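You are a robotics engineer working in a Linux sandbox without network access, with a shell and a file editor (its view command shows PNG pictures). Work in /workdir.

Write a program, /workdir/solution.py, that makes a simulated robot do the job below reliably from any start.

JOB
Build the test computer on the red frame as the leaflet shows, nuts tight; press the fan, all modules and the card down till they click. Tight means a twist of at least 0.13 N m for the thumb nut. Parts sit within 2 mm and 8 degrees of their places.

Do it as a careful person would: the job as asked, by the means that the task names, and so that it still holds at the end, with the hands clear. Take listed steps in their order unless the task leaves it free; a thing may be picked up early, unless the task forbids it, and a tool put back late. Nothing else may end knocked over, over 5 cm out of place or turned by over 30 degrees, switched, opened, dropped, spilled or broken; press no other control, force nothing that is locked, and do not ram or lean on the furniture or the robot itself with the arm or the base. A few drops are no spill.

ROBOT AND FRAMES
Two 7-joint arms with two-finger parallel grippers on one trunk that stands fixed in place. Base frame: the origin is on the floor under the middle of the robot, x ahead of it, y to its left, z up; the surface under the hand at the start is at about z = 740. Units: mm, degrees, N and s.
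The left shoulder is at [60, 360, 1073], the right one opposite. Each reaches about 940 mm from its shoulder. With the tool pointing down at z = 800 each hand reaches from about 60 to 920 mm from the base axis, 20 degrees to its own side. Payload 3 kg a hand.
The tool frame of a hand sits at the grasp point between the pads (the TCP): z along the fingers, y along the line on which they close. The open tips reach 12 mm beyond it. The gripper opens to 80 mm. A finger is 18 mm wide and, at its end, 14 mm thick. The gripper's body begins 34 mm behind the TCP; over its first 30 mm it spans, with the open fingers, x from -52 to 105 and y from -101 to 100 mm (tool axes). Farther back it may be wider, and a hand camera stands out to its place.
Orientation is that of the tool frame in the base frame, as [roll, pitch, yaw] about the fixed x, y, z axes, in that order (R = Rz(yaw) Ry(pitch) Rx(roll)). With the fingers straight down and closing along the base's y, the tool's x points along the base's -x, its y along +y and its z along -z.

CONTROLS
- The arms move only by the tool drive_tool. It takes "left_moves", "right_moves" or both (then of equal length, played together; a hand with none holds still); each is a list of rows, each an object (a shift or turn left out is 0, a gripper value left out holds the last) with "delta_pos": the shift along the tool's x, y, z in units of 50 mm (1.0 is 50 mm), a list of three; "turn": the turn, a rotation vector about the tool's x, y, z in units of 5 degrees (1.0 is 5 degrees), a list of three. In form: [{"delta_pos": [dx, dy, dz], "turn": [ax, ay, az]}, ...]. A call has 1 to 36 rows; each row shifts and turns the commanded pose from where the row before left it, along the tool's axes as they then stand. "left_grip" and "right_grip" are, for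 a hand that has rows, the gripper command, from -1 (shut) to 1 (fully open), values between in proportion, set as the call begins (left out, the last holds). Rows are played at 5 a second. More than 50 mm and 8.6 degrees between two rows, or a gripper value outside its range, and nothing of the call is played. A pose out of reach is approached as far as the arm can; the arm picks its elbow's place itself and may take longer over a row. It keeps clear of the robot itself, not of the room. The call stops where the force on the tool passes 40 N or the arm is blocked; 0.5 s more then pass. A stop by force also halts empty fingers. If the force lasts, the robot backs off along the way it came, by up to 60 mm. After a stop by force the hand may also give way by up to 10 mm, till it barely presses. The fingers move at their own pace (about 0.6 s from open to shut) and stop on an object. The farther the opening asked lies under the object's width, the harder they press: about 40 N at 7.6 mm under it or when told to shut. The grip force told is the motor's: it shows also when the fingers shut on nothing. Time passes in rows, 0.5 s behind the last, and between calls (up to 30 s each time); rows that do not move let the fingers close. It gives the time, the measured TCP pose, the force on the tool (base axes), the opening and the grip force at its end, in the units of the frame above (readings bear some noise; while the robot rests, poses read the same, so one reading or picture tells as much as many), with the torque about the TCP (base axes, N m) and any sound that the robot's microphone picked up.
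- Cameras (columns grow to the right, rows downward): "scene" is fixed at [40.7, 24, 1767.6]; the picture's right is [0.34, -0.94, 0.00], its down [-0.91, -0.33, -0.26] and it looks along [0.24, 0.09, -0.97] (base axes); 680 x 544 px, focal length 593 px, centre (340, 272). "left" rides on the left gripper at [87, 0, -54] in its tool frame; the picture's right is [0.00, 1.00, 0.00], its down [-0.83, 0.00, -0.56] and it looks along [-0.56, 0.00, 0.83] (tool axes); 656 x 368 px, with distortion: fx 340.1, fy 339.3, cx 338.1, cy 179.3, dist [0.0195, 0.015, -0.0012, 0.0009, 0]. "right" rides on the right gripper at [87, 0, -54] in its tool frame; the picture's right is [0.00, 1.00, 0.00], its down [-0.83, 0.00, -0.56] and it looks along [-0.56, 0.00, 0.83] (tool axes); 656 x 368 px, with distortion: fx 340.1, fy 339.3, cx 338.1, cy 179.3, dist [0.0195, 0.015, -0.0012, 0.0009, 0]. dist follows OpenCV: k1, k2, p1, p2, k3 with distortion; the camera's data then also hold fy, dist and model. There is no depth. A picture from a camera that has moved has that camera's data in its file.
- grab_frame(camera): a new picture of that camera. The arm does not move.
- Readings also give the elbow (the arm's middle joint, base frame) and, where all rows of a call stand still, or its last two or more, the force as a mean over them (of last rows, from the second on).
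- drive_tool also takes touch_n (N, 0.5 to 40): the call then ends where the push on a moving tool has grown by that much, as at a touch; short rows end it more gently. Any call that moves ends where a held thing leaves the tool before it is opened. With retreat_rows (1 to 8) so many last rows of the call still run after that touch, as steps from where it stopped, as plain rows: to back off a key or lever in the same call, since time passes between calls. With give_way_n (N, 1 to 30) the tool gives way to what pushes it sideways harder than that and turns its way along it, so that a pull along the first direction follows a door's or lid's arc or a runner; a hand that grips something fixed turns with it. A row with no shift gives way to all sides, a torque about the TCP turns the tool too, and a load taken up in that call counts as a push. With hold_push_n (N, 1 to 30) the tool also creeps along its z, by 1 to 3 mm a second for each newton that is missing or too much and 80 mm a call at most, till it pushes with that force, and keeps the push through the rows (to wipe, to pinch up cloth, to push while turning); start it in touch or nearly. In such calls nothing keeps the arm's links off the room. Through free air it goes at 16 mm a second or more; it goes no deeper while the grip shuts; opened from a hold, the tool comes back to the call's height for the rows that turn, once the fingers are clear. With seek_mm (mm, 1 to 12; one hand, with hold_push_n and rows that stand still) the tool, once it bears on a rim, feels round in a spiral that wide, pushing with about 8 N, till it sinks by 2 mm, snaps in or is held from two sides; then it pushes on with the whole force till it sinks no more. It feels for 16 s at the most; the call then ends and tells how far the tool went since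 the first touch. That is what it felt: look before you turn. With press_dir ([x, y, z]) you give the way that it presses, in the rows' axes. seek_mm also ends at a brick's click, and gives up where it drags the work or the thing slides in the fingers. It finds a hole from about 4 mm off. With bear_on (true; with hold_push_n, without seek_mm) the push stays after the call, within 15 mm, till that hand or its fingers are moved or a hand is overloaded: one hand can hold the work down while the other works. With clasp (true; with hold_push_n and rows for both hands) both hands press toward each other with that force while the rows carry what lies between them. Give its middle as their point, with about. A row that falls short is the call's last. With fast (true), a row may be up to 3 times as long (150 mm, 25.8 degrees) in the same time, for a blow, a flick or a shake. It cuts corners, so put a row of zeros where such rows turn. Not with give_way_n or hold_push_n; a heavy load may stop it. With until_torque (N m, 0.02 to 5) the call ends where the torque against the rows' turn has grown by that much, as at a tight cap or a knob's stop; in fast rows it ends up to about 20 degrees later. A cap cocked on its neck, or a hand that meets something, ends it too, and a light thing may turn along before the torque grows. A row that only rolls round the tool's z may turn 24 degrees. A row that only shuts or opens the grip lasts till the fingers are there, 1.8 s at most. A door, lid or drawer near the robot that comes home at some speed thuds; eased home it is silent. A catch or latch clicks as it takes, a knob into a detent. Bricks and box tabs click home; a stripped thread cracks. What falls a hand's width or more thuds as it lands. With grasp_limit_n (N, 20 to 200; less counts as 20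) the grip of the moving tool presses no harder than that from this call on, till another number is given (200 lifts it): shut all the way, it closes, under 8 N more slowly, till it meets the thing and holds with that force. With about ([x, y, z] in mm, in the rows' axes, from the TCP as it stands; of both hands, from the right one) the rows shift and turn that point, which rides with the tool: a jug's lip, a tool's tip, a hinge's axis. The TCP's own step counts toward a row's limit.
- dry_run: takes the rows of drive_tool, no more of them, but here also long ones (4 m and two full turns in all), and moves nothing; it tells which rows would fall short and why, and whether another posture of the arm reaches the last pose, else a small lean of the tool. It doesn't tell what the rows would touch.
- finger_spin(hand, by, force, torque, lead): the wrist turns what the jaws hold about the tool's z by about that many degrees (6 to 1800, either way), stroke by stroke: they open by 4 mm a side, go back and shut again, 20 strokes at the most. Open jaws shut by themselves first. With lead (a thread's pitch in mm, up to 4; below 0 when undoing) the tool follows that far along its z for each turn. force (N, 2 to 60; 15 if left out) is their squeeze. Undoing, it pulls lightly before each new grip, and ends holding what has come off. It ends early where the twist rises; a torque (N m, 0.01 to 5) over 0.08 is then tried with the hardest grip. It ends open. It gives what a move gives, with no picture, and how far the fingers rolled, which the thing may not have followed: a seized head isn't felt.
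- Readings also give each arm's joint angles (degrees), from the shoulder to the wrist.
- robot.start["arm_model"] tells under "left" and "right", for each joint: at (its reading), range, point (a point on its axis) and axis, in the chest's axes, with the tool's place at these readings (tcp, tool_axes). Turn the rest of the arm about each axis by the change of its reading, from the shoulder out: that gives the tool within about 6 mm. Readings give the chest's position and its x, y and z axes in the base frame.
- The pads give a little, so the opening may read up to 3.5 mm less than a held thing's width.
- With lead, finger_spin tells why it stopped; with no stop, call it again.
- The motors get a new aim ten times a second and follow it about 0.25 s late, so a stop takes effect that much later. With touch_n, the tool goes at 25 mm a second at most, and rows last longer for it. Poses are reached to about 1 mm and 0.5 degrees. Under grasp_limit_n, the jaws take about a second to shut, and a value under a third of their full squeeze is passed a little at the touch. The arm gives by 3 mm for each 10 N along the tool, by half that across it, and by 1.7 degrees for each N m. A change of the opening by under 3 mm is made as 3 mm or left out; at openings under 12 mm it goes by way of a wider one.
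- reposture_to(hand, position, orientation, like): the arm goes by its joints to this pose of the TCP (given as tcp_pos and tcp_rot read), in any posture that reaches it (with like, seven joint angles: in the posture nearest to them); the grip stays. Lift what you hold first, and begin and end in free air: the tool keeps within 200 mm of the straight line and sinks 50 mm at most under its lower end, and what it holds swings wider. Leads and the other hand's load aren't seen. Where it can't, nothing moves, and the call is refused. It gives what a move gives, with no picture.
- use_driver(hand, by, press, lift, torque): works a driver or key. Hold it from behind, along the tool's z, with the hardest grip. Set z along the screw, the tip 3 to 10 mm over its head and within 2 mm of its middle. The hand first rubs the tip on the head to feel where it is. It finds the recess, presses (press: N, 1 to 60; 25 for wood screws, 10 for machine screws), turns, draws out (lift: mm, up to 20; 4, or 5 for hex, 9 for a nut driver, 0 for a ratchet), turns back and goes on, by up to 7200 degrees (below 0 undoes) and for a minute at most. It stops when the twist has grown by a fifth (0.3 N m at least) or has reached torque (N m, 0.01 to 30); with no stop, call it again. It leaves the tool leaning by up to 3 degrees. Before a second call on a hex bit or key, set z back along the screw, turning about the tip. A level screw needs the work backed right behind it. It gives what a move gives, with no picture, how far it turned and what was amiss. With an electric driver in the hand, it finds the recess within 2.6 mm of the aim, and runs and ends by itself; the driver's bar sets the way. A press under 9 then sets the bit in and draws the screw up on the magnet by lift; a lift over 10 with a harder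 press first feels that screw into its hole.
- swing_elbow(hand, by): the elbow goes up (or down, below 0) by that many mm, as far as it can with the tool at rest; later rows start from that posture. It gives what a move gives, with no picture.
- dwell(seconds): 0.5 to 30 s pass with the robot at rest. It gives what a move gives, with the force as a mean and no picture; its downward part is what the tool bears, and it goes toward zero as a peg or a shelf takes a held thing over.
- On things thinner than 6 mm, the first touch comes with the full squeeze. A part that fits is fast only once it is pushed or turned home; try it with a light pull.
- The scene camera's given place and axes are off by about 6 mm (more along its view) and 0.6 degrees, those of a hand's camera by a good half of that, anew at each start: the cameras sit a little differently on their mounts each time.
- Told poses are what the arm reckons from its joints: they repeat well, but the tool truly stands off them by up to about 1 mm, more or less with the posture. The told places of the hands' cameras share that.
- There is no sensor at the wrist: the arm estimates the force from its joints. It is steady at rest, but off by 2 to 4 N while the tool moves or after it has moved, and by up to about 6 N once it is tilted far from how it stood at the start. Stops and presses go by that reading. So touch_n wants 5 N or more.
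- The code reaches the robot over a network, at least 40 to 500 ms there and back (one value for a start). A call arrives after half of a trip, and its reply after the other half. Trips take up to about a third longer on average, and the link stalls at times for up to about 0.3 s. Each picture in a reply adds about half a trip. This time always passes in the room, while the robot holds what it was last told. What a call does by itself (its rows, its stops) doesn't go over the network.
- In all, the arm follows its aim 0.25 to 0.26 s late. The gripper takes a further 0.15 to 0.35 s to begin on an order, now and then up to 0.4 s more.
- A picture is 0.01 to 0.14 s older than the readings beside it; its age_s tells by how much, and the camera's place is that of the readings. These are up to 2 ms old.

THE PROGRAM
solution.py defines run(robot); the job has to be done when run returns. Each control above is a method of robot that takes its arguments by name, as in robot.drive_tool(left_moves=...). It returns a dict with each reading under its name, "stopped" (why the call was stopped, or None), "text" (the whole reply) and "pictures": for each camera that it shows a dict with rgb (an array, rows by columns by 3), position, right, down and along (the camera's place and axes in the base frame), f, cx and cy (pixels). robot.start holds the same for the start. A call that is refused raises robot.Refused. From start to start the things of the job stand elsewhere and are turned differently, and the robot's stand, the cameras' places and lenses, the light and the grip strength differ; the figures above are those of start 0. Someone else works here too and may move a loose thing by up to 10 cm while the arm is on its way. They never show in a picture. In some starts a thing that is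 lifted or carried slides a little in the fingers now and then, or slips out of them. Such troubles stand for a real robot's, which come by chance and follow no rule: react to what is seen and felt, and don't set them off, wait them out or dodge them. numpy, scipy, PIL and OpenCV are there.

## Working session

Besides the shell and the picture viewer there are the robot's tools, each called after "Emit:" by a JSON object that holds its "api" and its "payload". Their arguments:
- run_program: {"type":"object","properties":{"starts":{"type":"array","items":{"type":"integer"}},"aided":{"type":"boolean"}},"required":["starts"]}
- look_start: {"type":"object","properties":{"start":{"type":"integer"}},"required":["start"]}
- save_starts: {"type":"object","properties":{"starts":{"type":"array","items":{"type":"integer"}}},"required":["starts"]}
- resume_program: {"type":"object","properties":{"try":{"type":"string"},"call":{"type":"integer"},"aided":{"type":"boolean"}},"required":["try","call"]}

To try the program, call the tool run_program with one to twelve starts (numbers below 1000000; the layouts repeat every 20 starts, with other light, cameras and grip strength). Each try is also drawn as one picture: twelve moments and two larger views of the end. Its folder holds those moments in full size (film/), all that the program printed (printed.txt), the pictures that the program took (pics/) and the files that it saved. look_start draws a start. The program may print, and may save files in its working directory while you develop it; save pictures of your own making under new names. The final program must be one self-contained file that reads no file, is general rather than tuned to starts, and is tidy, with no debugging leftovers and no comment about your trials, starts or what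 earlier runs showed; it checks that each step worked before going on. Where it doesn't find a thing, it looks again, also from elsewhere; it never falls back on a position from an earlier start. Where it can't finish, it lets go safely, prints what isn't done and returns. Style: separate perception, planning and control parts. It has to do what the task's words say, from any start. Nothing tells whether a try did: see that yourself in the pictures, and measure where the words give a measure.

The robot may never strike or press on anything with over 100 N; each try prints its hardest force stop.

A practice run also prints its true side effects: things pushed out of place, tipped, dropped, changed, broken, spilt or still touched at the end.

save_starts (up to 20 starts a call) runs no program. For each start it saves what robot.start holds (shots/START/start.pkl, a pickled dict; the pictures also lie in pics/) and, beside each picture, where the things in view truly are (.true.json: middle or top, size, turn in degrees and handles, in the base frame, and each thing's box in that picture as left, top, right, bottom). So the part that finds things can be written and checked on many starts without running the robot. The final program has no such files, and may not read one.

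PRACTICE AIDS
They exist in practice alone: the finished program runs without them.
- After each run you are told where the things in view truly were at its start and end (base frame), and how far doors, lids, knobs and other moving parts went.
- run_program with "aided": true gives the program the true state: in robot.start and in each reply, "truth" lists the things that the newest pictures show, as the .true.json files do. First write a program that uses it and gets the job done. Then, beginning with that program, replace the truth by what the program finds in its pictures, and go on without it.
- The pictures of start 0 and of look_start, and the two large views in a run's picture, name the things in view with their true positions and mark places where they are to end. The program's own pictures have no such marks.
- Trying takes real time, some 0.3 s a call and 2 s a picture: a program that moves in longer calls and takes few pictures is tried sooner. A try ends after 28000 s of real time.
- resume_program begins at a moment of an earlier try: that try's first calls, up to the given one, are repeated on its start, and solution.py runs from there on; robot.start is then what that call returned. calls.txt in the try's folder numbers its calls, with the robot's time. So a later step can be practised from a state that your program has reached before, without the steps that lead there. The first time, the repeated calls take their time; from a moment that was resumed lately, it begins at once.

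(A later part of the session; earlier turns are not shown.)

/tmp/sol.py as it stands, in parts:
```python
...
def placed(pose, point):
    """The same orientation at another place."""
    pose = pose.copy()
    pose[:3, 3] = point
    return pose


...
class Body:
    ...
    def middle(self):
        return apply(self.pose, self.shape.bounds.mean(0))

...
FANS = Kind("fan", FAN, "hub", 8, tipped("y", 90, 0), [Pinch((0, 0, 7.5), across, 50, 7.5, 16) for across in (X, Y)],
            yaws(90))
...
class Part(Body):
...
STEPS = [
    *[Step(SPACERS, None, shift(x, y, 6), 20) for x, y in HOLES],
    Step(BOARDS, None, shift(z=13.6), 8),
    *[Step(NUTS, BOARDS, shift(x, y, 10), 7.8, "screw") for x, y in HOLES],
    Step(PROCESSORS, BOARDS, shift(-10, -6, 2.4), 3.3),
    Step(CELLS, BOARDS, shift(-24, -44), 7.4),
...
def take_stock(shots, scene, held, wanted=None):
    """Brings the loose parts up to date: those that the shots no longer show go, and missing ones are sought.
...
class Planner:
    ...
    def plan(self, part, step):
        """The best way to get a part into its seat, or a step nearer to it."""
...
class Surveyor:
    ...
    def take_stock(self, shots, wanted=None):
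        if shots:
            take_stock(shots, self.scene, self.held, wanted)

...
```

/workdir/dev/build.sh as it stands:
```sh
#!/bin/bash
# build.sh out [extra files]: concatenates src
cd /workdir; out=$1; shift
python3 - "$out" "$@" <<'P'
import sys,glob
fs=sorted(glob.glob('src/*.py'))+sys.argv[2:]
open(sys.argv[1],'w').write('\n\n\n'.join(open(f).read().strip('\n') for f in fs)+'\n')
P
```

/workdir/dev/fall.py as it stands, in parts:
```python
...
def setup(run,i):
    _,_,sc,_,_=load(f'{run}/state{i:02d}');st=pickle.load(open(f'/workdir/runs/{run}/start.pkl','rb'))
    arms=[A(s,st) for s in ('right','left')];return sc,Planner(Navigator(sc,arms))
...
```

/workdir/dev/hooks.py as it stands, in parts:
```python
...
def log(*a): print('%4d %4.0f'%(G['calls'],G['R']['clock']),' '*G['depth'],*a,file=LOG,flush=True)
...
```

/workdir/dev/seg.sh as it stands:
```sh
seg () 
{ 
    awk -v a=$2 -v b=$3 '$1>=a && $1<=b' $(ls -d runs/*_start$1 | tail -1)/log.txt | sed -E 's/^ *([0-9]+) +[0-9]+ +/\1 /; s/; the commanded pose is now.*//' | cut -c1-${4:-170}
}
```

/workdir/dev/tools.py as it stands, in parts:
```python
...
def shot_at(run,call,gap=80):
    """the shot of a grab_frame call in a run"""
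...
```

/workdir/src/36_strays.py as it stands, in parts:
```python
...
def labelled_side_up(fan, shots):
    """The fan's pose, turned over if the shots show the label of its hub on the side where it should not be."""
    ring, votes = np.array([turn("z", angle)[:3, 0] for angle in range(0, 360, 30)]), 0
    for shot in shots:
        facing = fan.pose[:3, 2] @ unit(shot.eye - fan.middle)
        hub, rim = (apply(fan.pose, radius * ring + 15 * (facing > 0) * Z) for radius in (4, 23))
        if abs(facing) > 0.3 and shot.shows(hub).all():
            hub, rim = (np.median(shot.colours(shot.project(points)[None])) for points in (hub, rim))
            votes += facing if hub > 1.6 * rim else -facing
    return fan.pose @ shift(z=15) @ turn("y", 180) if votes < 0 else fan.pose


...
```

```bash
cd /workdir; sed -i 's/hub > 1.6 \* rim/hub > 1.8 * rim/' src/36_strays.py; cat > /tmp/t_fan2.py <<'E'
import sys;sys.path.insert(0,'/workdir/dev')
from fall import *
from tools import shot_at
for r,calls in (('061_start503',(665,670)),('061_start504',(610,616)),('061_start506',(663,669))):
    sc,pl=setup(r,12);d='/workdir/runs/'+r
    grabs=[int(l.split()[0]) for l in open(d+'/calls.txt') if l.strip().endswith('grab_frame')]
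    nref=lambda c:sum(1 for l in open(d+'/log.txt') if 'REFUSED' in l and int(l.split()[0])<c)
    shots=[shot_at(r,g+nref(g)) for g in grabs if calls[0]<g+nref(g)<=calls[1]]
    fan=[p for p in sc.loose if p.kind is FANS][0];sc.loose.remove(fan)
    l=[l for l in open(d+'/log.txt') if 'DROPPED' in l and ' fan ' in l][0];pos=np.array(l.split('[')[1].split(']')[0].split(),float)
    sc.stray=Part(FANS,placed(fan.pose,pos));take_stock(shots,sc,[],FANS)
    for p in sc.loose:
        if p.kind is FANS:
            P=pl.plan(p,STEPS[12]);print(r,len(shots),p.middle.round(),round(p.tilt),round(p.score,2),P.cost,P.rest is not None,P.meeting is not None,l.strip()[-40:])
E
time python3 /tmp/t_fan2.py 2>&1 | tail; dev/mk DUMP=0
```

```text
061_start503 2 [427.  16. 769.] 168 0.51 10.002472876893982 False True  76. 891.] [([427, 17, 776], 153, 90.0)]
061_start506 2 [ 630. -244.  772.] 132 0.62 9.703006518575156 False True 6.  882.] [([630, -246, 772], 132, 7.0)]
real	0m39.880s
user	0m39.118s
sys	0m0.984s
```

Emit:
{"api": "run_program", "payload": {"starts": [600,601,602,603,604,605,606,607,608,609,610,611]}}

```text
start 600: the program ran to its end; ended at 1819 s after 853 calls; force stops 0; side effects: none; picture: runs/062_start600/film.png
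truly, at the start (base frame, mm): nylon spacer middle [277.0, 190.0, 754.0], turned -158.0 degrees; nylon spacer middle [220.0, 426.0, 746.0], turned -26.0 degrees; nylon spacer middle [230.0, 196.0, 746.0], turned 102.0 degrees; nylon spacer middle [331.0, 3.0, 754.0], turned 88.0 degrees; blue main board middle [443.0, 469.0, 772.0], turned 82.0 degrees; processor middle [291.0, 460.0, 757.0], turned -85.0 degrees; alloy heat sink middle [281.0, 353.0, 763.0], turned -19.0 degrees; test drive middle [466.0, -132.0, 783.0], turned -90.0 degrees; clock cell middle [416.0, -175.0, 758.0], turned 0.0 degrees; thumb nut middle [243.0, 474.0, 755.0], turned 38.0 degrees; thumb nut middle [242.0, -154.0, 755.0], turned 40.0 degrees; thumb nut middle [305.0, 79.0, 755.0], turned 171.0 degrees; thumb nut middle [225.0, -4.0, 747.0], turned -32.0 degrees; cooler fan middle [351.0, -208.0, 754.0], turned 4.0 degrees; green memory module middle [461.0, -30.0, 764.0], turned 0.0 degrees; green memory module middle [461.0, -76.0, 764.0], turned 0.0 degrees
truly, at the end (base frame, mm): blue main board middle [425.0, 176.0, 785.0], turned -90.0 degrees; alloy heat sink middle [418.0, 186.0, 794.0], turned -90.0 degrees; test drive middle [425.0, 47.0, 793.0], turned -90.0 degrees; clock cell middle [381.0, 201.0, 781.0], turned -88.0 degrees; thumb nut middle [346.0, 254.0, 779.0], turned 12.0 degrees; thumb nut middle [347.0, 98.0, 779.0], turned 31.0 degrees; thumb nut middle [502.0, 255.0, 779.0], turned 175.0 degrees; thumb nut middle [503.0, 99.0, 779.0], turned -87.0 degrees; cooler fan middle [418.0, 186.0, 810.0], turned 0.0 degrees; green memory module middle [469.0, 176.0, 789.0], turned -90.0 degrees; green memory module middle [489.0, 177.0, 788.0], turned -90.0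 degrees; power module middle [383.0, 125.0, 793.0], turned -90.0 degrees; network card middle [353.0, 192.0, 800.0], turned -90.0 degrees; yellow duster middle [435.0, -414.0, 762.0], its own corners [[488.0, -358.0, 741.0], [533.0, -444.0, 743.0], [403.0, -382.0, 792.0], [383.0, -339.0, 741.0]], 20% lying open; scrap tray middle [626.0, 685.0, 752.0], turned -90.0 degrees; tube cap middle [611.0, -478.0, 747.0], turned -90.0 degrees

start 601: the program ran to its end; ended at 1477 s after 783 calls; force stops 0; side effects: none; picture: runs/062_start601/film.png
truly, at the start (base frame, mm): nylon spacer middle [394.0, 246.0, 754.0], turned -163.0 degrees; nylon spacer middle [372.0, 93.0, 746.0], turned -54.0 degrees; nylon spacer middle [449.0, -282.0, 754.0], turned 64.0 degrees; nylon spacer middle [459.0, 179.0, 754.0], turned -111.0 degrees; blue main board middle [661.0, 294.0, 768.0], turned 105.0 degrees; processor middle [441.0, 260.0, 757.0], turned -85.0 degrees; alloy heat sink middle [375.0, 175.0, 762.0], turned 49.0 degrees; test drive middle [616.0, -332.0, 783.0], turned -90.0 degrees; clock cell middle [566.0, -375.0, 758.0], turned 0.0 degrees; thumb nut middle [711.0, 6.0, 747.0], turned -82.0 degrees; thumb nut middle [414.0, -390.0, 755.0], turned 141.0 degrees; thumb nut middle [410.0, -348.0, 755.0], turned 36.0 degrees; thumb nut middle [370.0, -7.0, 749.0], turned 85.0 degrees; cooler fan middle [471.0, -366.0, 755.0], turned -86.0 degrees; green memory module middle [611.0, -230.0, 764.0], turned 0.0 degrees; green memory module middle [611.0, -276.0, 764.0], turned 0.0 degrees
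truly, at the end (base frame, mm): nylon spacer middle [497.0, -101.0, 764.0], turned -153.0 degrees; nylon spacer middle [497.0, 55.0, 764.0], turned -42.0 degrees; blue main board middle [575.0, -23.0, 785.0], turned -90.0 degrees; alloy heat sink middle [568.0, -14.0, 794.0], turned 90.0 degrees; test drive middle [575.0, -153.0, 793.0], turned -90.0 degrees; thumb nut middle [496.0, 55.0, 779.0], turned 125.0 degrees; thumb nut middle [497.0, -101.0, 779.0], turned -145.0 degrees; cooler fan middle [568.0, -14.0, 810.0], turned -90.0 degrees; green memory module middle [619.0, -23.0, 789.0], turned -90.0 degrees; green memory module middle [639.0, -23.0, 789.0], turned -90.0 degrees; power module middle [533.0, -76.0, 793.0], turned -90.0 degrees; network card middle [503.0, -8.0, 799.0], turned -90.0 degrees; yellow duster middle [585.0, -614.0, 762.0], its own corners [[638.0, -558.0, 741.0], [683.0, -644.0, 743.0], [553.0, -582.0, 792.0], [533.0, -539.0, 741.0]], 20% lying open

start 602: the program ran to its end; ended at 2283 s after 1003 calls; force stops 0; side effects: none; picture: runs/062_start602/film.png
truly, at the start (base frame, mm): nylon spacer middle [394.0, 205.0, 754.0], turned 81.0 degrees; nylon spacer middle [294.0, -103.0, 754.0], turned -37.0 degrees; nylon spacer middle [295.0, 268.0, 754.0], turned 69.0 degrees; nylon spacer middle [610.0, -4.0, 746.0], turned -109.0 degrees; blue main board middle [588.0, 384.0, 766.0], turned 0.0 degrees; processor middle [341.0, 360.0, 757.0], turned -85.0 degrees; alloy heat sink middle [346.0, 272.0, 763.0], turned -93.0 degrees; test drive middle [516.0, -232.0, 783.0], turned -90.0 degrees; clock cell middle [466.0, -275.0, 758.0], turned 0.0 degrees; thumb nut middle [272.0, -160.0, 749.0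], turned -91.0 degrees; thumb nut middle [354.0, 181.0, 755.0], turned -28.0 degrees; thumb nut middle [471.0, -313.0, 747.0], turned 83.0 degrees; thumb nut middle [328.0, 26.0, 755.0], turned 53.0 degrees; cooler fan middle [400.0, -279.0, 755.0], turned 19.0 degrees; green memory module middle [511.0, -130.0, 764.0], turned 0.0 degrees; green memory module middle [511.0, -176.0, 764.0], turned 0.0 degrees
truly, at the end (base frame, mm): nylon spacer middle [396.0, 0.0, 764.0], turned -113.0 degrees; blue main board middle [474.0, 78.0, 785.0], turned -91.0 degrees; alloy heat sink middle [468.0, 87.0, 794.0], turned -91.0 degrees; test drive middle [474.0, -52.0, 793.0], turned -91.0 degrees; clock cell middle [430.0, 103.0, 781.0], turned -89.0 degrees; thumb nut middle [396.0, 0.0, 779.0], turned -114.0 degrees; thumb nut middle [397.0, 156.0, 779.0], turned 83.0 degrees; thumb nut middle [552.0, -1.0, 779.0], turned 4.0 degrees; cooler fan middle [468.0, 87.0, 810.0], turned -1.0 degrees; green memory module middle [518.0, 77.0, 789.0], turned -91.0 degrees; green memory module middle [538.0, 77.0, 788.0], turned -91.0 degrees; power module middle [432.0, 26.0, 793.0], turned -91.0 degrees; network card middle [402.0, 93.0, 799.0], turned -90.0 degrees; yellow duster middle [485.0, -514.0, 762.0], its own corners [[538.0, -458.0, 741.0], [583.0, -544.0, 743.0], [453.0, -482.0, 792.0], [433.0, -439.0, 741.0]], 20% lying open; tube cap middle [661.0, -578.0, 747.0], turned -90.0 degrees; bottle cap middle [661.0, -505.0, 755.0], turned -90.0 degrees

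start 603: the program ran to its end; ended at 2041 s after 989 calls; force stops 1, the hardest at 40 N; side effects: none; picture: runs/062_start603/film.png
truly, at the start (base frame, mm): nylon spacer middle [220.0, 68.0, 746.0], turned 138.0 degrees; nylon spacer middle [221.0, 123.0, 746.0], turned 34.0 degrees; nylon spacer middle [306.0, -51.0, 754.0], turned -63.0 degrees; nylon spacer middle [300.0, 284.0, 754.0], turned -137.0 degrees; blue main board middle [410.0, 450.0, 766.0], turned 31.0 degrees; processor middle [291.0, 410.0, 757.0], turned -85.0 degrees; alloy heat sink middle [231.0, 320.0, 763.0], turned -177.0 degrees; test drive middle [466.0, -182.0, 783.0], turned -90.0 degrees; clock cell middle [416.0, -225.0, 758.0], turned 0.0 degrees; thumb nut middle [335.0, 280.0, 755.0], turned 51.0 degrees; thumb nut middle [221.0, -253.0, 747.0], turned 47.0 degrees; thumb nut middle [293.0, 215.0, 755.0], turned 44.0 degrees; cooler fan middle [342.0, -230.0, 755.0], turned -105.0 degrees; green memory module middle [461.0, -80.0, 764.0], turned 0.0 degrees; green memory module middle [461.0, -126.0, 764.0], turned 0.0 degrees; power module middle [273.0, -138.0, 768.0], turned -90.0 degrees
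truly, at the end (base frame, mm): nylon spacer middle [347.0, 206.0, 764.0], turned 137.0 degrees; nylon spacer middle [504.0, 207.0, 764.0], turned 39.0 degrees; blue main board middle [425.0, 129.0, 785.0], turned -90.0 degrees; alloy heat sink middle [419.0, 138.0, 794.0], turned 90.0 degrees; test drive middle [425.0, -2.0, 793.0], turned 90.0 degrees; clock cell middle [381.0, 153.0, 782.0], turned -90.0 degrees; thumb nut middle [504.0, 206.0, 779.0], turned 14.0 degrees; thumb nut middle [347.0, 50.0, 779.0], turned 37.0 degrees; thumb nut middle [503.0, 50.0, 779.0], turned 30.0 degrees; thumb nut middle [348.0, 206.0, 779.0], turned 57.0 degrees; cooler fan middle [419.0, 138.0, 810.0], turned -90.0 degrees; green memory module middle [469.0, 129.0, 789.0], turned -90.0 degrees; green memory module middle [489.0, 129.0, 789.0], turned -90.0 degrees; power module middle [383.0, 77.0, 793.0], turned -90.0 degrees; network card middle [353.0, 144.0, 799.0], turned -90.0 degrees; yellow duster middle [435.0, -464.0, 762.0], its own corners [[488.0, -408.0, 741.0], [533.0, -494.0, 743.0], [403.0, -432.0, 792.0], [383.0, -389.0, 741.0]], 20% lying open

start 604: the program ran to its end; ended at 1701 s after 798 calls; force stops 1, the hardest at 40 N; side effects: none; picture: runs/062_start604/film.png
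truly, at the start (base frame, mm): nylon spacer middle [447.0, 410.0, 754.0], turned 28.0 degrees; nylon spacer middle [459.0, 128.0, 754.0], turned -168.0 degrees; nylon spacer middle [430.0, 157.0, 754.0], turned -119.0 degrees; nylon spacer middle [693.0, 283.0, 754.0], turned -137.0 degrees; blue main board middle [696.0, 480.0, 765.0], turned 89.0 degrees; processor middle [441.0, 460.0, 757.0], turned -85.0 degrees; alloy heat sink middle [375.0, 374.0, 762.0], turned -23.0 degrees; test drive middle [616.0, -132.0, 783.0], turned -90.0 degrees; clock cell middle [566.0, -175.0, 758.0], turned 0.0 degrees; thumb nut middle [583.0, 382.0, 757.0], turned 26.0 degrees; thumb nut middle [448.0, 37.0, 755.0], turned 167.0 degrees; thumb nut middle [708.0, 55.0, 747.0], turned -75.0 degrees; thumb nut middle [373.0, 90.0, 747.0], turned 67.0 degrees; cooler fan middle [512.0, -214.0, 753.0], turned 14.0 degrees; green memory module middle [611.0, -30.0, 764.0], turned 0.0 degrees; green memory module middle [611.0, -76.0, 764.0], turned 0.0 degrees
truly, at the end (base frame, mm): nylon spacer middle [496.0, 97.0, 764.0], turned 29.0 degrees; blue main board middle [573.0, 176.0, 785.0], turned -89.0 degrees; alloy heat sink middle [567.0, 187.0, 794.0], turned -89.0 degrees; test drive middle [575.0, 47.0, 793.0], turned -89.0 degrees; clock cell middle [529.0, 199.0, 781.0], turned -89.0 degrees; thumb nut middle [496.0, 97.0, 779.0], turned 78.0 degrees; thumb nut middle [494.0, 253.0, 779.0], turned 42.0 degrees; cooler fan middle [567.0, 187.0, 810.0], turned 1.0 degrees; green memory module middle [617.0, 176.0, 789.0], turned -89.0 degrees; green memory module middle [637.0, 177.0, 788.0], turned -89.0 degrees; power module middle [532.0, 124.0, 793.0], turned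 -89.0 degrees; network card middle [501.0, 190.0, 799.0], turned -89.0 degrees; yellow duster middle [585.0, -414.0, 762.0], its own corners [[638.0, -359.0, 741.0], [683.0, -444.0, 743.0], [553.0, -382.0, 792.0], [533.0, -339.0, 741.0]], 20% lying open

start 605: the program ran to its end; ended at 2144 s after 895 calls; force stops 0; side effects: none; picture: runs/062_start605/film.png
truly, at the start (base frame, mm): nylon spacer middle [399.0, 122.0, 754.0], turned -44.0 degrees; nylon spacer middle [338.0, 243.0, 754.0], turned 6.0 degrees; nylon spacer middle [353.0, 191.0, 754.0], turned -54.0 degrees; nylon spacer middle [339.0, -88.0, 754.0], turned 141.0 degrees; blue main board middle [483.0, 388.0, 772.0], turned -14.0 degrees; processor middle [391.0, 410.0, 758.0], turned -85.0 degrees; alloy heat sink middle [325.0, 81.0, 762.0], turned 28.0 degrees; test drive middle [566.0, -182.0, 783.0], turned -90.0 degrees; clock cell middle [516.0, -225.0, 758.0], turned 0.0 degrees; thumb nut middle [352.0, -212.0, 755.0], turned 94.0 degrees; thumb nut middle [398.0, -26.0, 755.0], turned 109.0 degrees; thumb nut middle [486.0, -161.0, 755.0], turned 164.0 degrees; thumb nut middle [323.0, -245.0, 749.0], turned -94.0 degrees; cooler fan middle [406.0, -214.0, 755.0], turned 97.0 degrees; green memory module middle [561.0, -80.0, 764.0], turned 0.0 degrees; green memory module middle [561.0, -126.0, 764.0], turned 0.0 degrees
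truly, at the end (base frame, mm): nylon spacer middle [447.0, 51.0, 764.0], turned 148.0 degrees; blue main board middle [525.0, 129.0, 785.0], turned -90.0 degrees; alloy heat sink middle [519.0, 140.0, 794.0], turned 90.0 degrees; test drive middle [524.0, -1.0, 793.0], turned -90.0 degrees; clock cell middle [481.0, 154.0, 781.0], turned -91.0 degrees; thumb nut middle [447.0, 207.0, 779.0], turned 92.0 degrees; thumb nut middle [602.0, 50.0, 779.0], turned 133.0 degrees; thumb nut middle [446.0, 51.0, 779.0], turned 10.0 degrees; cooler fan middle [519.0, 140.0, 810.0], turned 90.0 degrees; green memory module middle [569.0, 129.0, 789.0], turned -90.0 degrees; green memory module middle [589.0, 129.0, 789.0], turned -90.0 degrees; power module middle [483.0, 78.0, 793.0], turned -90.0 degrees; network card middle [453.0, 144.0, 799.0], turned -90.0 degrees; yellow duster middle [535.0, -464.0, 762.0], its own corners [[588.0, -409.0, 741.0], [633.0, -494.0, 743.0], [503.0, -432.0, 792.0], [483.0, -389.0, 741.0]], 20% lying open

start 606: the program ran to its end; ended at 1802 s after 780 calls; force stops 0; side effects: none; picture: runs/062_start606/film.png
truly, at the start (base frame, mm): nylon spacer middle [422.0, 153.0, 754.0], turned 46.0 degrees; nylon spacer middle [450.0, 384.0, 746.0], turned -5.0 degrees; nylon spacer middle [322.0, 217.0, 746.0], turned -70.0 degrees; nylon spacer middle [401.0, -111.0, 754.0], turned 40.0 degrees; blue main board middle [549.0, 252.0, 770.0], turned -90.0 degrees; processor middle [391.0, 310.0, 757.0], turned -85.0 degrees; alloy heat sink middle [355.0, 85.0, 763.0], turned 25.0 degrees; test drive middle [566.0, -282.0, 783.0], turned -90.0 degrees; clock cell middle [516.0, -325.0, 758.0], turned 0.0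 degrees; thumb nut middle [322.0, -294.0, 749.0], turned -103.0 degrees; thumb nut middle [323.0, -48.0, 747.0], turned -51.0 degrees; thumb nut middle [381.0, 168.0, 755.0], turned 143.0 degrees; thumb nut middle [352.0, -135.0, 755.0], turned -147.0 degrees; cooler fan middle [637.0, -345.0, 757.0], turned -5.0 degrees; green memory module middle [561.0, -180.0, 764.0], turned 0.0 degrees; green memory module middle [561.0, -226.0, 764.0], turned 0.0 degrees
truly, at the end (base frame, mm): nylon spacer middle [447.0, -51.0, 764.0], turned -13.0 degrees; blue main board middle [523.0, 29.0, 785.0], turned -89.0 degrees; alloy heat sink middle [517.0, 39.0, 794.0], turned 92.0 degrees; test drive middle [526.0, -101.0, 793.0], turned -89.0 degrees; clock cell middle [479.0, 53.0, 782.0], turned -89.0 degrees; thumb nut middle [447.0, -51.0, 779.0], turned -87.0 degrees; thumb nut middle [443.0, 105.0, 779.0], turned -73.0 degrees; thumb nut middle [599.0, 109.0, 779.0], turned 129.0 degrees; thumb nut middle [603.0, -47.0, 779.0], turned -163.0 degrees; cooler fan middle [517.0, 39.0, 810.0], turned 3.0 degrees; green memory module middle [567.0, 31.0, 789.0], turned -89.0 degrees; green memory module middle [587.0, 31.0, 788.0], turned -88.0 degrees; power module middle [483.0, -24.0, 793.0], turned -89.0 degrees; network card middle [451.0, 43.0, 799.0], turned -88.0 degrees; yellow duster middle [535.0, -564.0, 762.0], its own corners [[588.0, -508.0, 741.0], [633.0, -594.0, 743.0], [503.0, -532.0, 792.0], [483.0, -489.0, 741.0]], 20% lying open

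start 607: the program ran to its end; ended at 1971 s after 812 calls; force stops 1, the hardest at 40 N; side effects: none; picture: runs/062_start607/film.png
truly, at the start (base frame, mm): nylon spacer middle [340.0, -105.0, 754.0], turned 21.0 degrees; nylon spacer middle [261.0, -132.0, 754.0], turned 140.0 degrees; nylon spacer middle [222.0, -123.0, 746.0], turned 2.0 degrees; nylon spacer middle [268.0, 163.0, 754.0], turned -91.0 degrees; blue main board middle [425.0, 366.0, 769.0], turned -93.0 degrees; processor middle [291.0, 360.0, 757.0], turned -85.0 degrees; alloy heat sink middle [283.0, 245.0, 763.0], turned 2.0 degrees; test drive middle [466.0, -232.0, 783.0], turned -90.0 degrees; clock cell middle [416.0, -275.0, 758.0], turned 0.0 degrees; thumb nut middle [566.0, -20.0, 749.0], turned 102.0 degrees; thumb nut middle [224.0, 32.0, 747.0], turned -38.0 degrees; thumb nut middle [248.0, -257.0, 755.0], turned -95.0 degrees; thumb nut middle [561.0, -313.0, 747.0], turned 158.0 degrees; cooler fan middle [321.0, -266.0, 755.0], turned -86.0 degrees; green memory module middle [461.0, -130.0, 764.0], turned 0.0 degrees; green memory module middle [461.0, -176.0, 764.0], turned 0.0 degrees
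truly, at the end (base frame, mm): nylon spacer middle [338.0, 154.0, 764.0], turned 114.0 degrees; nylon spacer middle [494.0, 158.0, 764.0], turned -103.0 degrees; blue main board middle [418.0, 78.0, 785.0], turned -88.0 degrees; alloy heat sink middle [411.0, 87.0, 794.0], turned 92.0 degrees; test drive middle [422.0, -52.0, 793.0], turned -89.0 degrees; clock cell middle [373.0, 100.0, 781.0], turned -87.0 degrees; thumb nut middle [338.0, 154.0, 779.0], turned 49.0 degrees; thumb nut middle [494.0, 158.0, 779.0], turned -39.0 degrees; thumb nut middle [498.0, 2.0, 779.0], turned -134.0 degrees; thumb nut middle [342.0, -2.0, 779.0], turned -115.0 degrees; cooler fan middle [411.0, 87.0, 810.0], turned -89.0 degrees; green memory module middle [462.0, 79.0, 789.0], turned -89.0 degrees; green memory module middle [482.0, 79.0, 789.0], turned -88.0 degrees; power module middle [377.0, 24.0, 793.0], turned -89.0 degrees; network card middle [345.0, 91.0, 799.0], turned -88.0 degrees; yellow duster middle [435.0, -514.0, 762.0], its own corners [[488.0, -458.0, 741.0], [533.0, -544.0, 743.0], [403.0, -482.0, 792.0], [383.0, -439.0, 741.0]], 20% lying open

start 608: the program ran to its end; ended at 1726 s after 848 calls; force stops 0; side effects: none; picture: runs/062_start608/film.png
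truly, at the start (base frame, mm): nylon spacer middle [280.0, 4.0, 746.0], turned -22.0 degrees; nylon spacer middle [361.0, -29.0, 754.0], turned 167.0 degrees; nylon spacer middle [395.0, 209.0, 754.0], turned -156.0 degrees; nylon spacer middle [287.0, 247.0, 754.0], turned 68.0 degrees; blue main board middle [513.0, 275.0, 770.0], turned 176.0 degrees; processor middle [341.0, 310.0, 757.0], turned -85.0 degrees; alloy heat sink middle [346.0, 222.0, 763.0], turned -93.0 degrees; test drive middle [516.0, -282.0, 783.0], turned -90.0 degrees; clock cell middle [466.0, -325.0, 758.0], turned 0.0 degrees; thumb nut middle [354.0, 21.0, 755.0], turned -157.0 degrees; thumb nut middle [273.0, 67.0, 749.0], turned 94.0 degrees; thumb nut middle [289.0, -348.0, 755.0], turned -16.0 degrees; thumb nut middle [465.0, -371.0, 749.0], turned 7.0 degrees; cooler fan middle [371.0, -316.0, 755.0], turned -86.0 degrees; green memory module middle [511.0, -180.0, 764.0], turned 0.0 degrees; green memory module middle [511.0, -226.0, 764.0], turned 0.0 degrees
truly, at the end (base frame, mm): nylon spacer middle [398.0, -49.0, 764.0], turned -19.0 degrees; nylon spacer middle [554.0, 107.0, 764.0], turned -161.0 degrees; nylon spacer middle [398.0, 106.0, 764.0], turned 82.0 degrees; blue main board middle [475.0, 29.0, 785.0], turned -90.0 degrees; alloy heat sink middle [470.0, 38.0, 794.0], turned -90.0 degrees; test drive middle [476.0, -101.0, 793.0], turned -90.0 degrees; clock cell middle [431.0, 54.0, 781.0], turned -90.0 degrees; thumb nut middle [554.0, 106.0, 779.0], turned -143.0 degrees; thumb nut middle [398.0, -49.0, 779.0], turned -95.0 degrees; thumb nut middle [554.0, -50.0, 779.0], turned -39.0 degrees; thumb nut middle [398.0, 107.0, 779.0], turned -16.0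 degrees; cooler fan middle [470.0, 38.0, 810.0], turned -90.0 degrees; green memory module middle [519.0, 29.0, 789.0], turned -90.0 degrees; green memory module middle [539.0, 29.0, 789.0], turned -90.0 degrees; power module middle [433.0, -23.0, 793.0], turned -90.0 degrees; network card middle [403.0, 45.0, 800.0], turned -90.0 degrees

start 609: the program ran to its end; ended at 1875 s after 852 calls; force stops 0; side effects: none; picture: runs/062_start609/film.png
truly, at the start (base frame, mm): nylon spacer middle [488.0, 124.0, 754.0], turned 25.0 degrees; nylon spacer middle [503.0, 179.0, 754.0], turned -178.0 degrees; nylon spacer middle [421.0, -20.0, 746.0], turned 38.0 degrees; nylon spacer middle [428.0, 66.0, 746.0], turned 126.0 degrees; blue main board middle [705.0, 448.0, 765.0], turned 94.0 degrees; processor middle [491.0, 410.0, 757.0], turned -85.0 degrees; alloy heat sink middle [565.0, 411.0, 763.0], turned -104.0 degrees; test drive middle [666.0, -182.0, 783.0], turned -90.0 degrees; clock cell middle [616.0, -225.0, 758.0], turned 0.0 degrees; thumb nut middle [421.0, 174.0, 749.0], turned -134.0 degrees; thumb nut middle [535.0, 255.0, 755.0], turned -24.0 degrees; thumb nut middle [493.0, 252.0, 755.0], turned 62.0 degrees; thumb nut middle [505.0, -241.0, 755.0], turned -83.0 degrees; cooler fan middle [429.0, -250.0, 754.0], turned -13.0 degrees; green memory module middle [661.0, -80.0, 764.0], turned 0.0 degrees; green memory module middle [661.0, -126.0, 764.0], turned 0.0 degrees
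truly, at the end (base frame, mm): power module middle [582.0, 75.0, 793.0], turned -89.0 degrees; network card middle [551.0, 142.0, 799.0], turned -90.0 degrees; yellow duster middle [635.0, -465.0, 762.0], its own corners [[688.0, -409.0, 741.0], [733.0, -494.0, 743.0], [603.0, -432.0, 792.0], [583.0, -389.0, 741.0]], 20% lying open

start 610: the program ran to its end; ended at 1643 s after 821 calls; force stops 0; side effects: none; picture: runs/062_start610/film.png
truly, at the start (base frame, mm): nylon spacer middle [360.0, -84.0, 754.0], turned 140.0 degrees; nylon spacer middle [274.0, -83.0, 746.0], turned 43.0 degrees; nylon spacer middle [298.0, -21.0, 754.0], turned -115.0 degrees; nylon spacer middle [270.0, 111.0, 746.0], turned 19.0 degrees; blue main board middle [498.0, 304.0, 770.0], turned 93.0 degrees; processor middle [341.0, 310.0, 757.0], turned -85.0 degrees; alloy heat sink middle [346.0, 222.0, 763.0], turned -93.0 degrees; test drive middle [516.0, -282.0, 783.0], turned -90.0 degrees; clock cell middle [466.0, -325.0, 758.0], turned 0.0 degrees; thumb nut middle [274.0, -135.0, 747.0], turned 92.0 degrees; thumb nut middle [291.0, 257.0, 755.0], turned 77.0 degrees; thumb nut middle [368.0, -215.0, 755.0], turned -74.0 degrees; thumb nut middle [328.0, 93.0, 755.0], turned 59.0 degrees; cooler fan middle [337.0, -365.0, 753.0], turned -15.0 degrees; green memory module middle [511.0, -180.0, 764.0], turned 0.0 degrees; green memory module middle [511.0, -226.0, 764.0], turned 0.0 degrees
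truly, at the end (base frame, mm): nylon spacer middle [399.0, -52.0, 764.0], turned 33.0 degrees; nylon spacer middle [399.0, 104.0, 764.0], turned 15.0 degrees; blue main board middle [476.0, 26.0, 785.0], turned -90.0 degrees; alloy heat sink middle [471.0, 36.0, 794.0], turned -90.0 degrees; test drive middle [477.0, -104.0, 793.0], turned -90.0 degrees; clock cell middle [432.0, 51.0, 781.0], turned -90.0 degrees; thumb nut middle [555.0, -52.0, 779.0], turned 56.0 degrees; thumb nut middle [398.0, 104.0, 779.0], turned 56.0 degrees; thumb nut middle [399.0, -52.0, 779.0], turned -51.0 degrees; thumb nut middle [554.0, 104.0, 779.0], turned 57.0 degrees; cooler fan middle [471.0, 36.0, 810.0], turned 1.0 degrees; green memory module middle [520.0, 26.0, 789.0], turned -90.0 degrees; green memory module middle [540.0, 26.0, 789.0], turned -90.0 degrees; power module middle [434.0, -26.0, 793.0], turned -89.0 degrees; network card middle [404.0, 41.0, 799.0], turned -89.0 degrees; yellow duster middle [485.0, -564.0, 762.0], its own corners [[538.0, -508.0, 741.0], [583.0, -594.0, 743.0], [453.0, -532.0, 792.0], [433.0, -489.0, 741.0]], 20% lying open

start 611: the program ran to its end; ended at 1917 s after 823 calls; force stops 2, the hardest at 40 N; side effects: none; picture: runs/062_start611/film.png
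truly, at the start (base frame, mm): nylon spacer middle [354.0, 184.0, 754.0], turned -78.0 degrees; nylon spacer middle [448.0, 304.0, 754.0], turned 39.0 degrees; nylon spacer middle [482.0, 303.0, 754.0], turned -16.0 degrees; nylon spacer middle [287.0, -23.0, 754.0], turned 52.0 degrees; blue main board middle [494.0, 444.0, 770.0], turned -178.0 degrees; processor middle [341.0, 460.0, 757.0], turned -85.0 degrees; alloy heat sink middle [295.0, 103.0, 763.0], turned -140.0 degrees; test drive middle [516.0, -132.0, 783.0], turned -90.0 degrees; clock cell middle [466.0, -175.0, 758.0], turned 0.0 degrees; thumb nut middle [268.0, -210.0, 749.0], turned -57.0 degrees; thumb nut middle [409.0, -115.0, 755.0], turned -177.0 degrees; thumb nut middle [296.0, 16.0, 755.0], turned -173.0 degrees; thumb nut middle [402.0, -2.0, 755.0], turned 159.0 degrees; cooler fan middle [352.0, -214.0, 753.0], turned -71.0 degrees; green memory module middle [511.0, -30.0, 764.0], turned 0.0 degrees; green memory module middle [511.0, -76.0, 764.0], turned 0.0 degrees
truly, at the end (base frame, mm): nylon spacer middle [544.0, 102.0, 764.0], turned 94.0 degrees; nylon spacer middle [550.0, 274.0, 764.0], turned 23.0 degrees; nylon spacer middle [559.0, 112.0, 764.0], turned -65.0 degrees; nylon spacer middle [553.0, 259.0, 764.0], turned 62.0 degrees; blue main board middle [494.0, 444.0, 770.0], turned -178.0 degrees; processor middle [341.0, 460.0, 757.0], turned -85.0 degrees; alloy heat sink middle [295.0, 103.0, 763.0], turned -140.0 degrees; test drive middle [516.0, -132.0, 783.0], turned -90.0 degrees; clock cell middle [466.0, -175.0, 758.0], turned 0.0 degrees; thumb nut middle [268.0, -210.0, 749.0], turned -57.0 degrees; thumb nut middle [409.0, -115.0, 755.0], turned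 -177.0 degrees; thumb nut middle [296.0, 16.0, 755.0], turned -173.0 degrees; thumb nut middle [402.0, -2.0, 755.0], turned 159.0 degrees; cooler fan middle [352.0, -214.0, 753.0], turned -71.0 degrees; green memory module middle [511.0, -30.0, 764.0], turned 0.0 degrees; green memory module middle [511.0, -76.0, 764.0], turned 0.0 degrees
Stopped: the spacer could not be brought to its seat. Not put in: spacer, spacer, spacer, board, thumb nut, thumb nut, thumb nut, thumb nut, processor, clock cell, heat sink, fan, memory module, memory module, drive, card, power module.
```

```bash
cd /workdir; for s in 600 601 602 603 604 605 606 607 608 609 610 611; do echo "== $s"; grep -h -E "TROUBLE|sits False|Stopped|SLIDE|REFUSED" runs/062_start$s/log.txt | cut -c1-110 | head -6; done; cat runs/062_start609/printed.txt | head -5
```

```text
== 600
  78  183   REFUSED reposture_to it found no way there; nothing moved [ 94.  54. -97. 160.  40.  72. -57.] [  
  79  183   REFUSED reposture_to it found no way there; nothing moved [ 94.  54. -97. 160.  40.  72. -57.] [-2
  80  183   REFUSED reposture_to it found no way there; nothing moved [ 94.  54. -97. 160.  40.  72. -57.] [-2
  82  185   REFUSED reposture_to it found no way there; nothing moved [ 73.  51. -86. 132.  36.  80. -50.] [  
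 114  270   REFUSED reposture_to it found no way there; nothing moved [-42. -28.  -2. 153.  -1.  55. -43.] [ 6
 408 1030   TROUBLE Astray the computer is not where it was
== 601
 671 1284   sits False 0.24 [0.  0.2 0.6] t0.2 
 689 1324   REFUSED reposture_to it found no way there; nothing moved [ 64.  47.   7.  74. -27.  84. -17.] [  
== 602
  81  177   TROUBLE Lost the spacer is not where it was seen
 122  268   TROUBLE Lost the spacer is not where it was seen
 170  350   TROUBLE Lost the board is no longer in the hand
 470 1113   TROUBLE Lost the clock cell is no longer in the hand
 487 1149   REFUSED reposture_to it found no way there; nothing moved [-33.  -6.  36. 164. -49.  -3.  53.] [  
 488 1152   TROUBLE Lost the clock cell is no longer in the hand
== 603
 486 1149   TROUBLE Lost the heat sink is no longer in the hand
 502 1184   REFUSED reposture_to it found no way there; nothing moved [ 137.   48. -106.  162.   49.   63.  -4
 504 1186   REFUSED reposture_to it found no way there; nothing moved [103.  40. -90. 137.  39.  65. -46.] [ 2
 787 1655   TROUBLE Lost the drive is no longer in the hand
 890 1869   sits False 0.38 [ 0.  -0.3  0.4] t0.4 
== 604
 685 1498   sits False 0.18 [-0.   0.2  0.7] t0.2 
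 702 1539   REFUSED reposture_to it found no way there; nothing moved [ 66.  42.   1.  82. -23.  84. -10.] [  
== 605
 465 1258   REFUSED reposture_to it found no way there; nothing moved [-18.   4.  28. 151. -56.   6.  63.] [  
 782 1902   TROUBLE Lost the card is no longer in the hand
== 606
 185  454   sits False 0.14 [-0.1 -0.1  0.5] t0.1 
 678 1630   sits False 0.22 [ 0.1 -0.1  0.3] t0.2 
== 607
 286  745   REFUSED reposture_to it found no way there; nothing moved [  65.   -9.    4.  158.  -34.   59. -20
 375  998   REFUSED reposture_to it found no way there; nothing moved [ 99.  13. -25. 147. 117. -26. -46.] [ 7
 376  998   REFUSED reposture_to it found no way there; nothing moved [ 99.  13. -25. 147. 117. -26. -46.] [ 6
 377  998   REFUSED reposture_to it found no way there; nothing moved [ 99.  13. -25. 147. 117. -26. -46.] [ 4
 378  998   REFUSED reposture_to it found no way there; nothing moved [ 99.  13. -25. 147. 117. -26. -46.] [ 4
 380 1002   REFUSED reposture_to it found no way there; nothing moved [ 64.  19. -14. 124. 133. -26. -87.] [ 6
== 608
 746 1555   sits False 0.39 [-0.6  0.2  1.6] t1.3 
== 609
 276  649   sits False 0.07 [-0.  -0.2  0.3] t0.3 
 414 1061   REFUSED reposture_to it found no way there; nothing moved [  -3.   15.   12.  135.  -42.   10. -13
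 528 1264   TROUBLE Lost the memory module is no longer in the hand
 678 1569   REFUSED reposture_to it found no way there; nothing moved [ 21.  37.   3.  93. -11.  55. -60.] [-4
== 610
 224  462   TROUBLE Lost the thumb nut is not where it was seen
 731 1487   sits False 0.22 [-0.1 -0.1  0.3] t0.3 
== 611
  60  132   sits False 0.01 [-0.  -0.   0.3] t0.1 
  64  139   sits False 0.04 [ 0.1  1.1 -0.9] t0.6 
  68  145   sits False 0.02 [ 0.2  0.1 -1. ] t0.0 
  68  145   TROUBLE Lost the spacer does not sit in its seat
 105  213   TROUBLE Lost the spacer has something in its way
 156  354   TROUBLE Lost the spacer is not where it was seen
```

```bash
cd /workdir; . dev/seg.sh; seg 611 0 140 170 | grep -v "stock - \[\] +  n" | head -70
```

```text
11 calib 0.61 0.60 [ 0.7  1.2 -5.6 -0.   0.2  0.1] [472.4 172.4 766.6] -90.15 5
20 calib 0.76 0.85 [-0.6  2.8 -1.7 -0.2  0.2 -0.1] [475.4 178.7 757.7] -89.94 4
20 stock - [] + board(491,438 t4 s77) drive(514,-131 t1 s90) module(511,-29 t0 s100) module(511,-75 t0 s95) card(552,-214 t90 s45) module(323,-87 t0 s79) sink(294,103 t1 
20 === step 0 spacer real 271
20 take spacer [477.7 294.1 753.7] t0 left cost 1.5 lean 0 open 25  
24 reloc spacer 0.40 [ 9.3  3.2 -0.   4.5 89.9 -1.7] t89 
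24 take spacer [442.8 295.5 753.7] t0 left cost 0.7 lean 0 open 25  
26 reloc spacer 0.27 [  10.     5.4   -0.    77.9   76.  -100.1] t89 
26 take spacer [286.9 -22.8 753.7] t0 left cost 0.7 lean 0 open 25  
30 reloc spacer 0.50 [-4.   3.4 -0.   0.   0.   0. ] t0 
32 reloc spacer 0.28 [ 0.2 -0.   0.   0.   0.   0. ] t0 
34 closed gap 10.5 [ 0.  -0.  -0.1] F [ 2.8 -0.2 -0.8]
39 SEEK 0.17 0.05 [0. 0. 0. 0. 0. 0.]
39 held 0.17 [-0.2  0.  -0.1  0.  -0.3  0. ] [-0.2  0.   8.4]  
39 base frame 0.54 [-1.   6.4  0.2 -0.2] total [-1.   6.4  0.2 -0.2]
41 SEEK 0.21 0.05 [0. 0. 0. 0. 0. 0.]
41 held 0.21 [ 0.   0.1 -0.   0.  -0.5  0. ] [-0.2  0.1  8.3]  
41 base frame 0.65 [-0.2 -1.5  0.1  0. ] total [-1.3  4.9  0.3 -0.2]
43 touch_down 1 left 23.2 (-0.0 -0.4|-0.0 -0.2 -0.18)  -> left 19.1 (0.2 -0.6|-0.0 -0.2 -0.18) F[-0.1  1.9  2.6] gap 10.4
50 bear 7 left 18.4 (0.5 0.6|0.2 -0.2 0.12) F[ 5.2 -0.7 24.6] gap 10.4
56 ! drive_tool ['the left tool went since the first touch: [-0.3, 7.9, -20.2]', 'stopped in row 3 (left hand): it sank and bears again, or is held from two sides
56 after seek True left -1.7 (-0.7 9.1|-0.1 0.1 -0.78) F[1.  1.6 0.1] gap 10.4
60 base frame 0.53 [ 0.6 -0.3 -0.5 -0. ] total [-0.7  4.6 -0.2 -0.2]
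60 sits False 0.01 [-0.  -0.   0.3] t0.1 
64 base frame 0.67 [-0.7 -9.2  0.  -0.1] total [-1.3 -4.6 -0.2 -0.3]
64 sits False 0.04 [ 0.1  1.1 -0.9] t0.6 
68 base frame 0.42 [ 0.4 10.6  0.1 -0. ] total [-0.9  6.  -0.1 -0.3]
68 sits False 0.02 [ 0.2  0.1 -1. ] t0.0 
68 TROUBLE Lost the spacer does not sit in its seat
73 stock - ['spacer', 'spacer', 'spacer'] + spacer(341,183 t0 s47) spacer(438,307 t0 s41) spacer(473,306 t0 s41) spacer(547,263 t0 s38) n 18
80 stock - ['spacer', 'spacer', 'spacer', 'spacer'] + spacer(475,309 t2 s59) spacer(341,183 t0 s47) spacer(438,307 t0 s41) spacer(391,145 t89 s25) n 18
88 stock - ['sink', 'spacer', 'spacer', 'spacer'] + spacer(438,307 t0 s41) spacer(260,117 t89 s31) spacer(346,188 t2 s28) sink(285,101 t3 s52) n 18
96 stock - ['spacer', 'spacer', 'spacer'] + spacer(438,307 t0 s41) spacer(313,46 t0 s27) spacer(229,77 t89 s24) n 18
96 take spacer [475.4 309.2 759.6] t2 left cost 0.6 lean 2 open 25  
100 reloc spacer 0.78 [ 0.8 -0.5  1.1 -1.6 -1.4 -0. ] t0 
102 reloc spacer 0.66 [ 0.2 -0.6 -1.  -0.4 -0.6 -0. ] t0 
105 closed gap 10.5 [ 0.   0.  29.5] F [ 2.5  0.6 -1.5]
105 TROUBLE Lost the spacer has something in its way
111 stock - ['spacer'] + spacer(346,174 t0 s57) spacer(479,297 t0 s55) n 18
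118 stock - ['sink', 'spacer', 'spacer', 'spacer', 'spacer'] + spacer(346,174 t0 s57) spacer(479,297 t0 s55) spacer(443,298 t0 s52) spacer(557,139 t89 s29) n 17
126 stock - ['spacer', 'spacer', 'spacer', 'spacer'] + spacer(346,174 t0 s57) spacer(479,297 t0 s55) spacer(443,298 t0 s52) n 16
133 stock - ['module', 'module', 'nut', 'nut', 'spacer', 'spacer', 'spacer'] + nut(401,-126 t0 s85) nut(394,-11 t0 s83) spacer(442,295 t0 s49) spacer(477,294 t0 s47) spac
140 stock - ['card', 'fan', 'nut', 'nut', 'spacer', 'spacer', 'spacer', 'spacer', 'module', 'module'] + module(510,-29 t0 s100) module(511,-75 t0 s96) card(552,-216 t89 s
```

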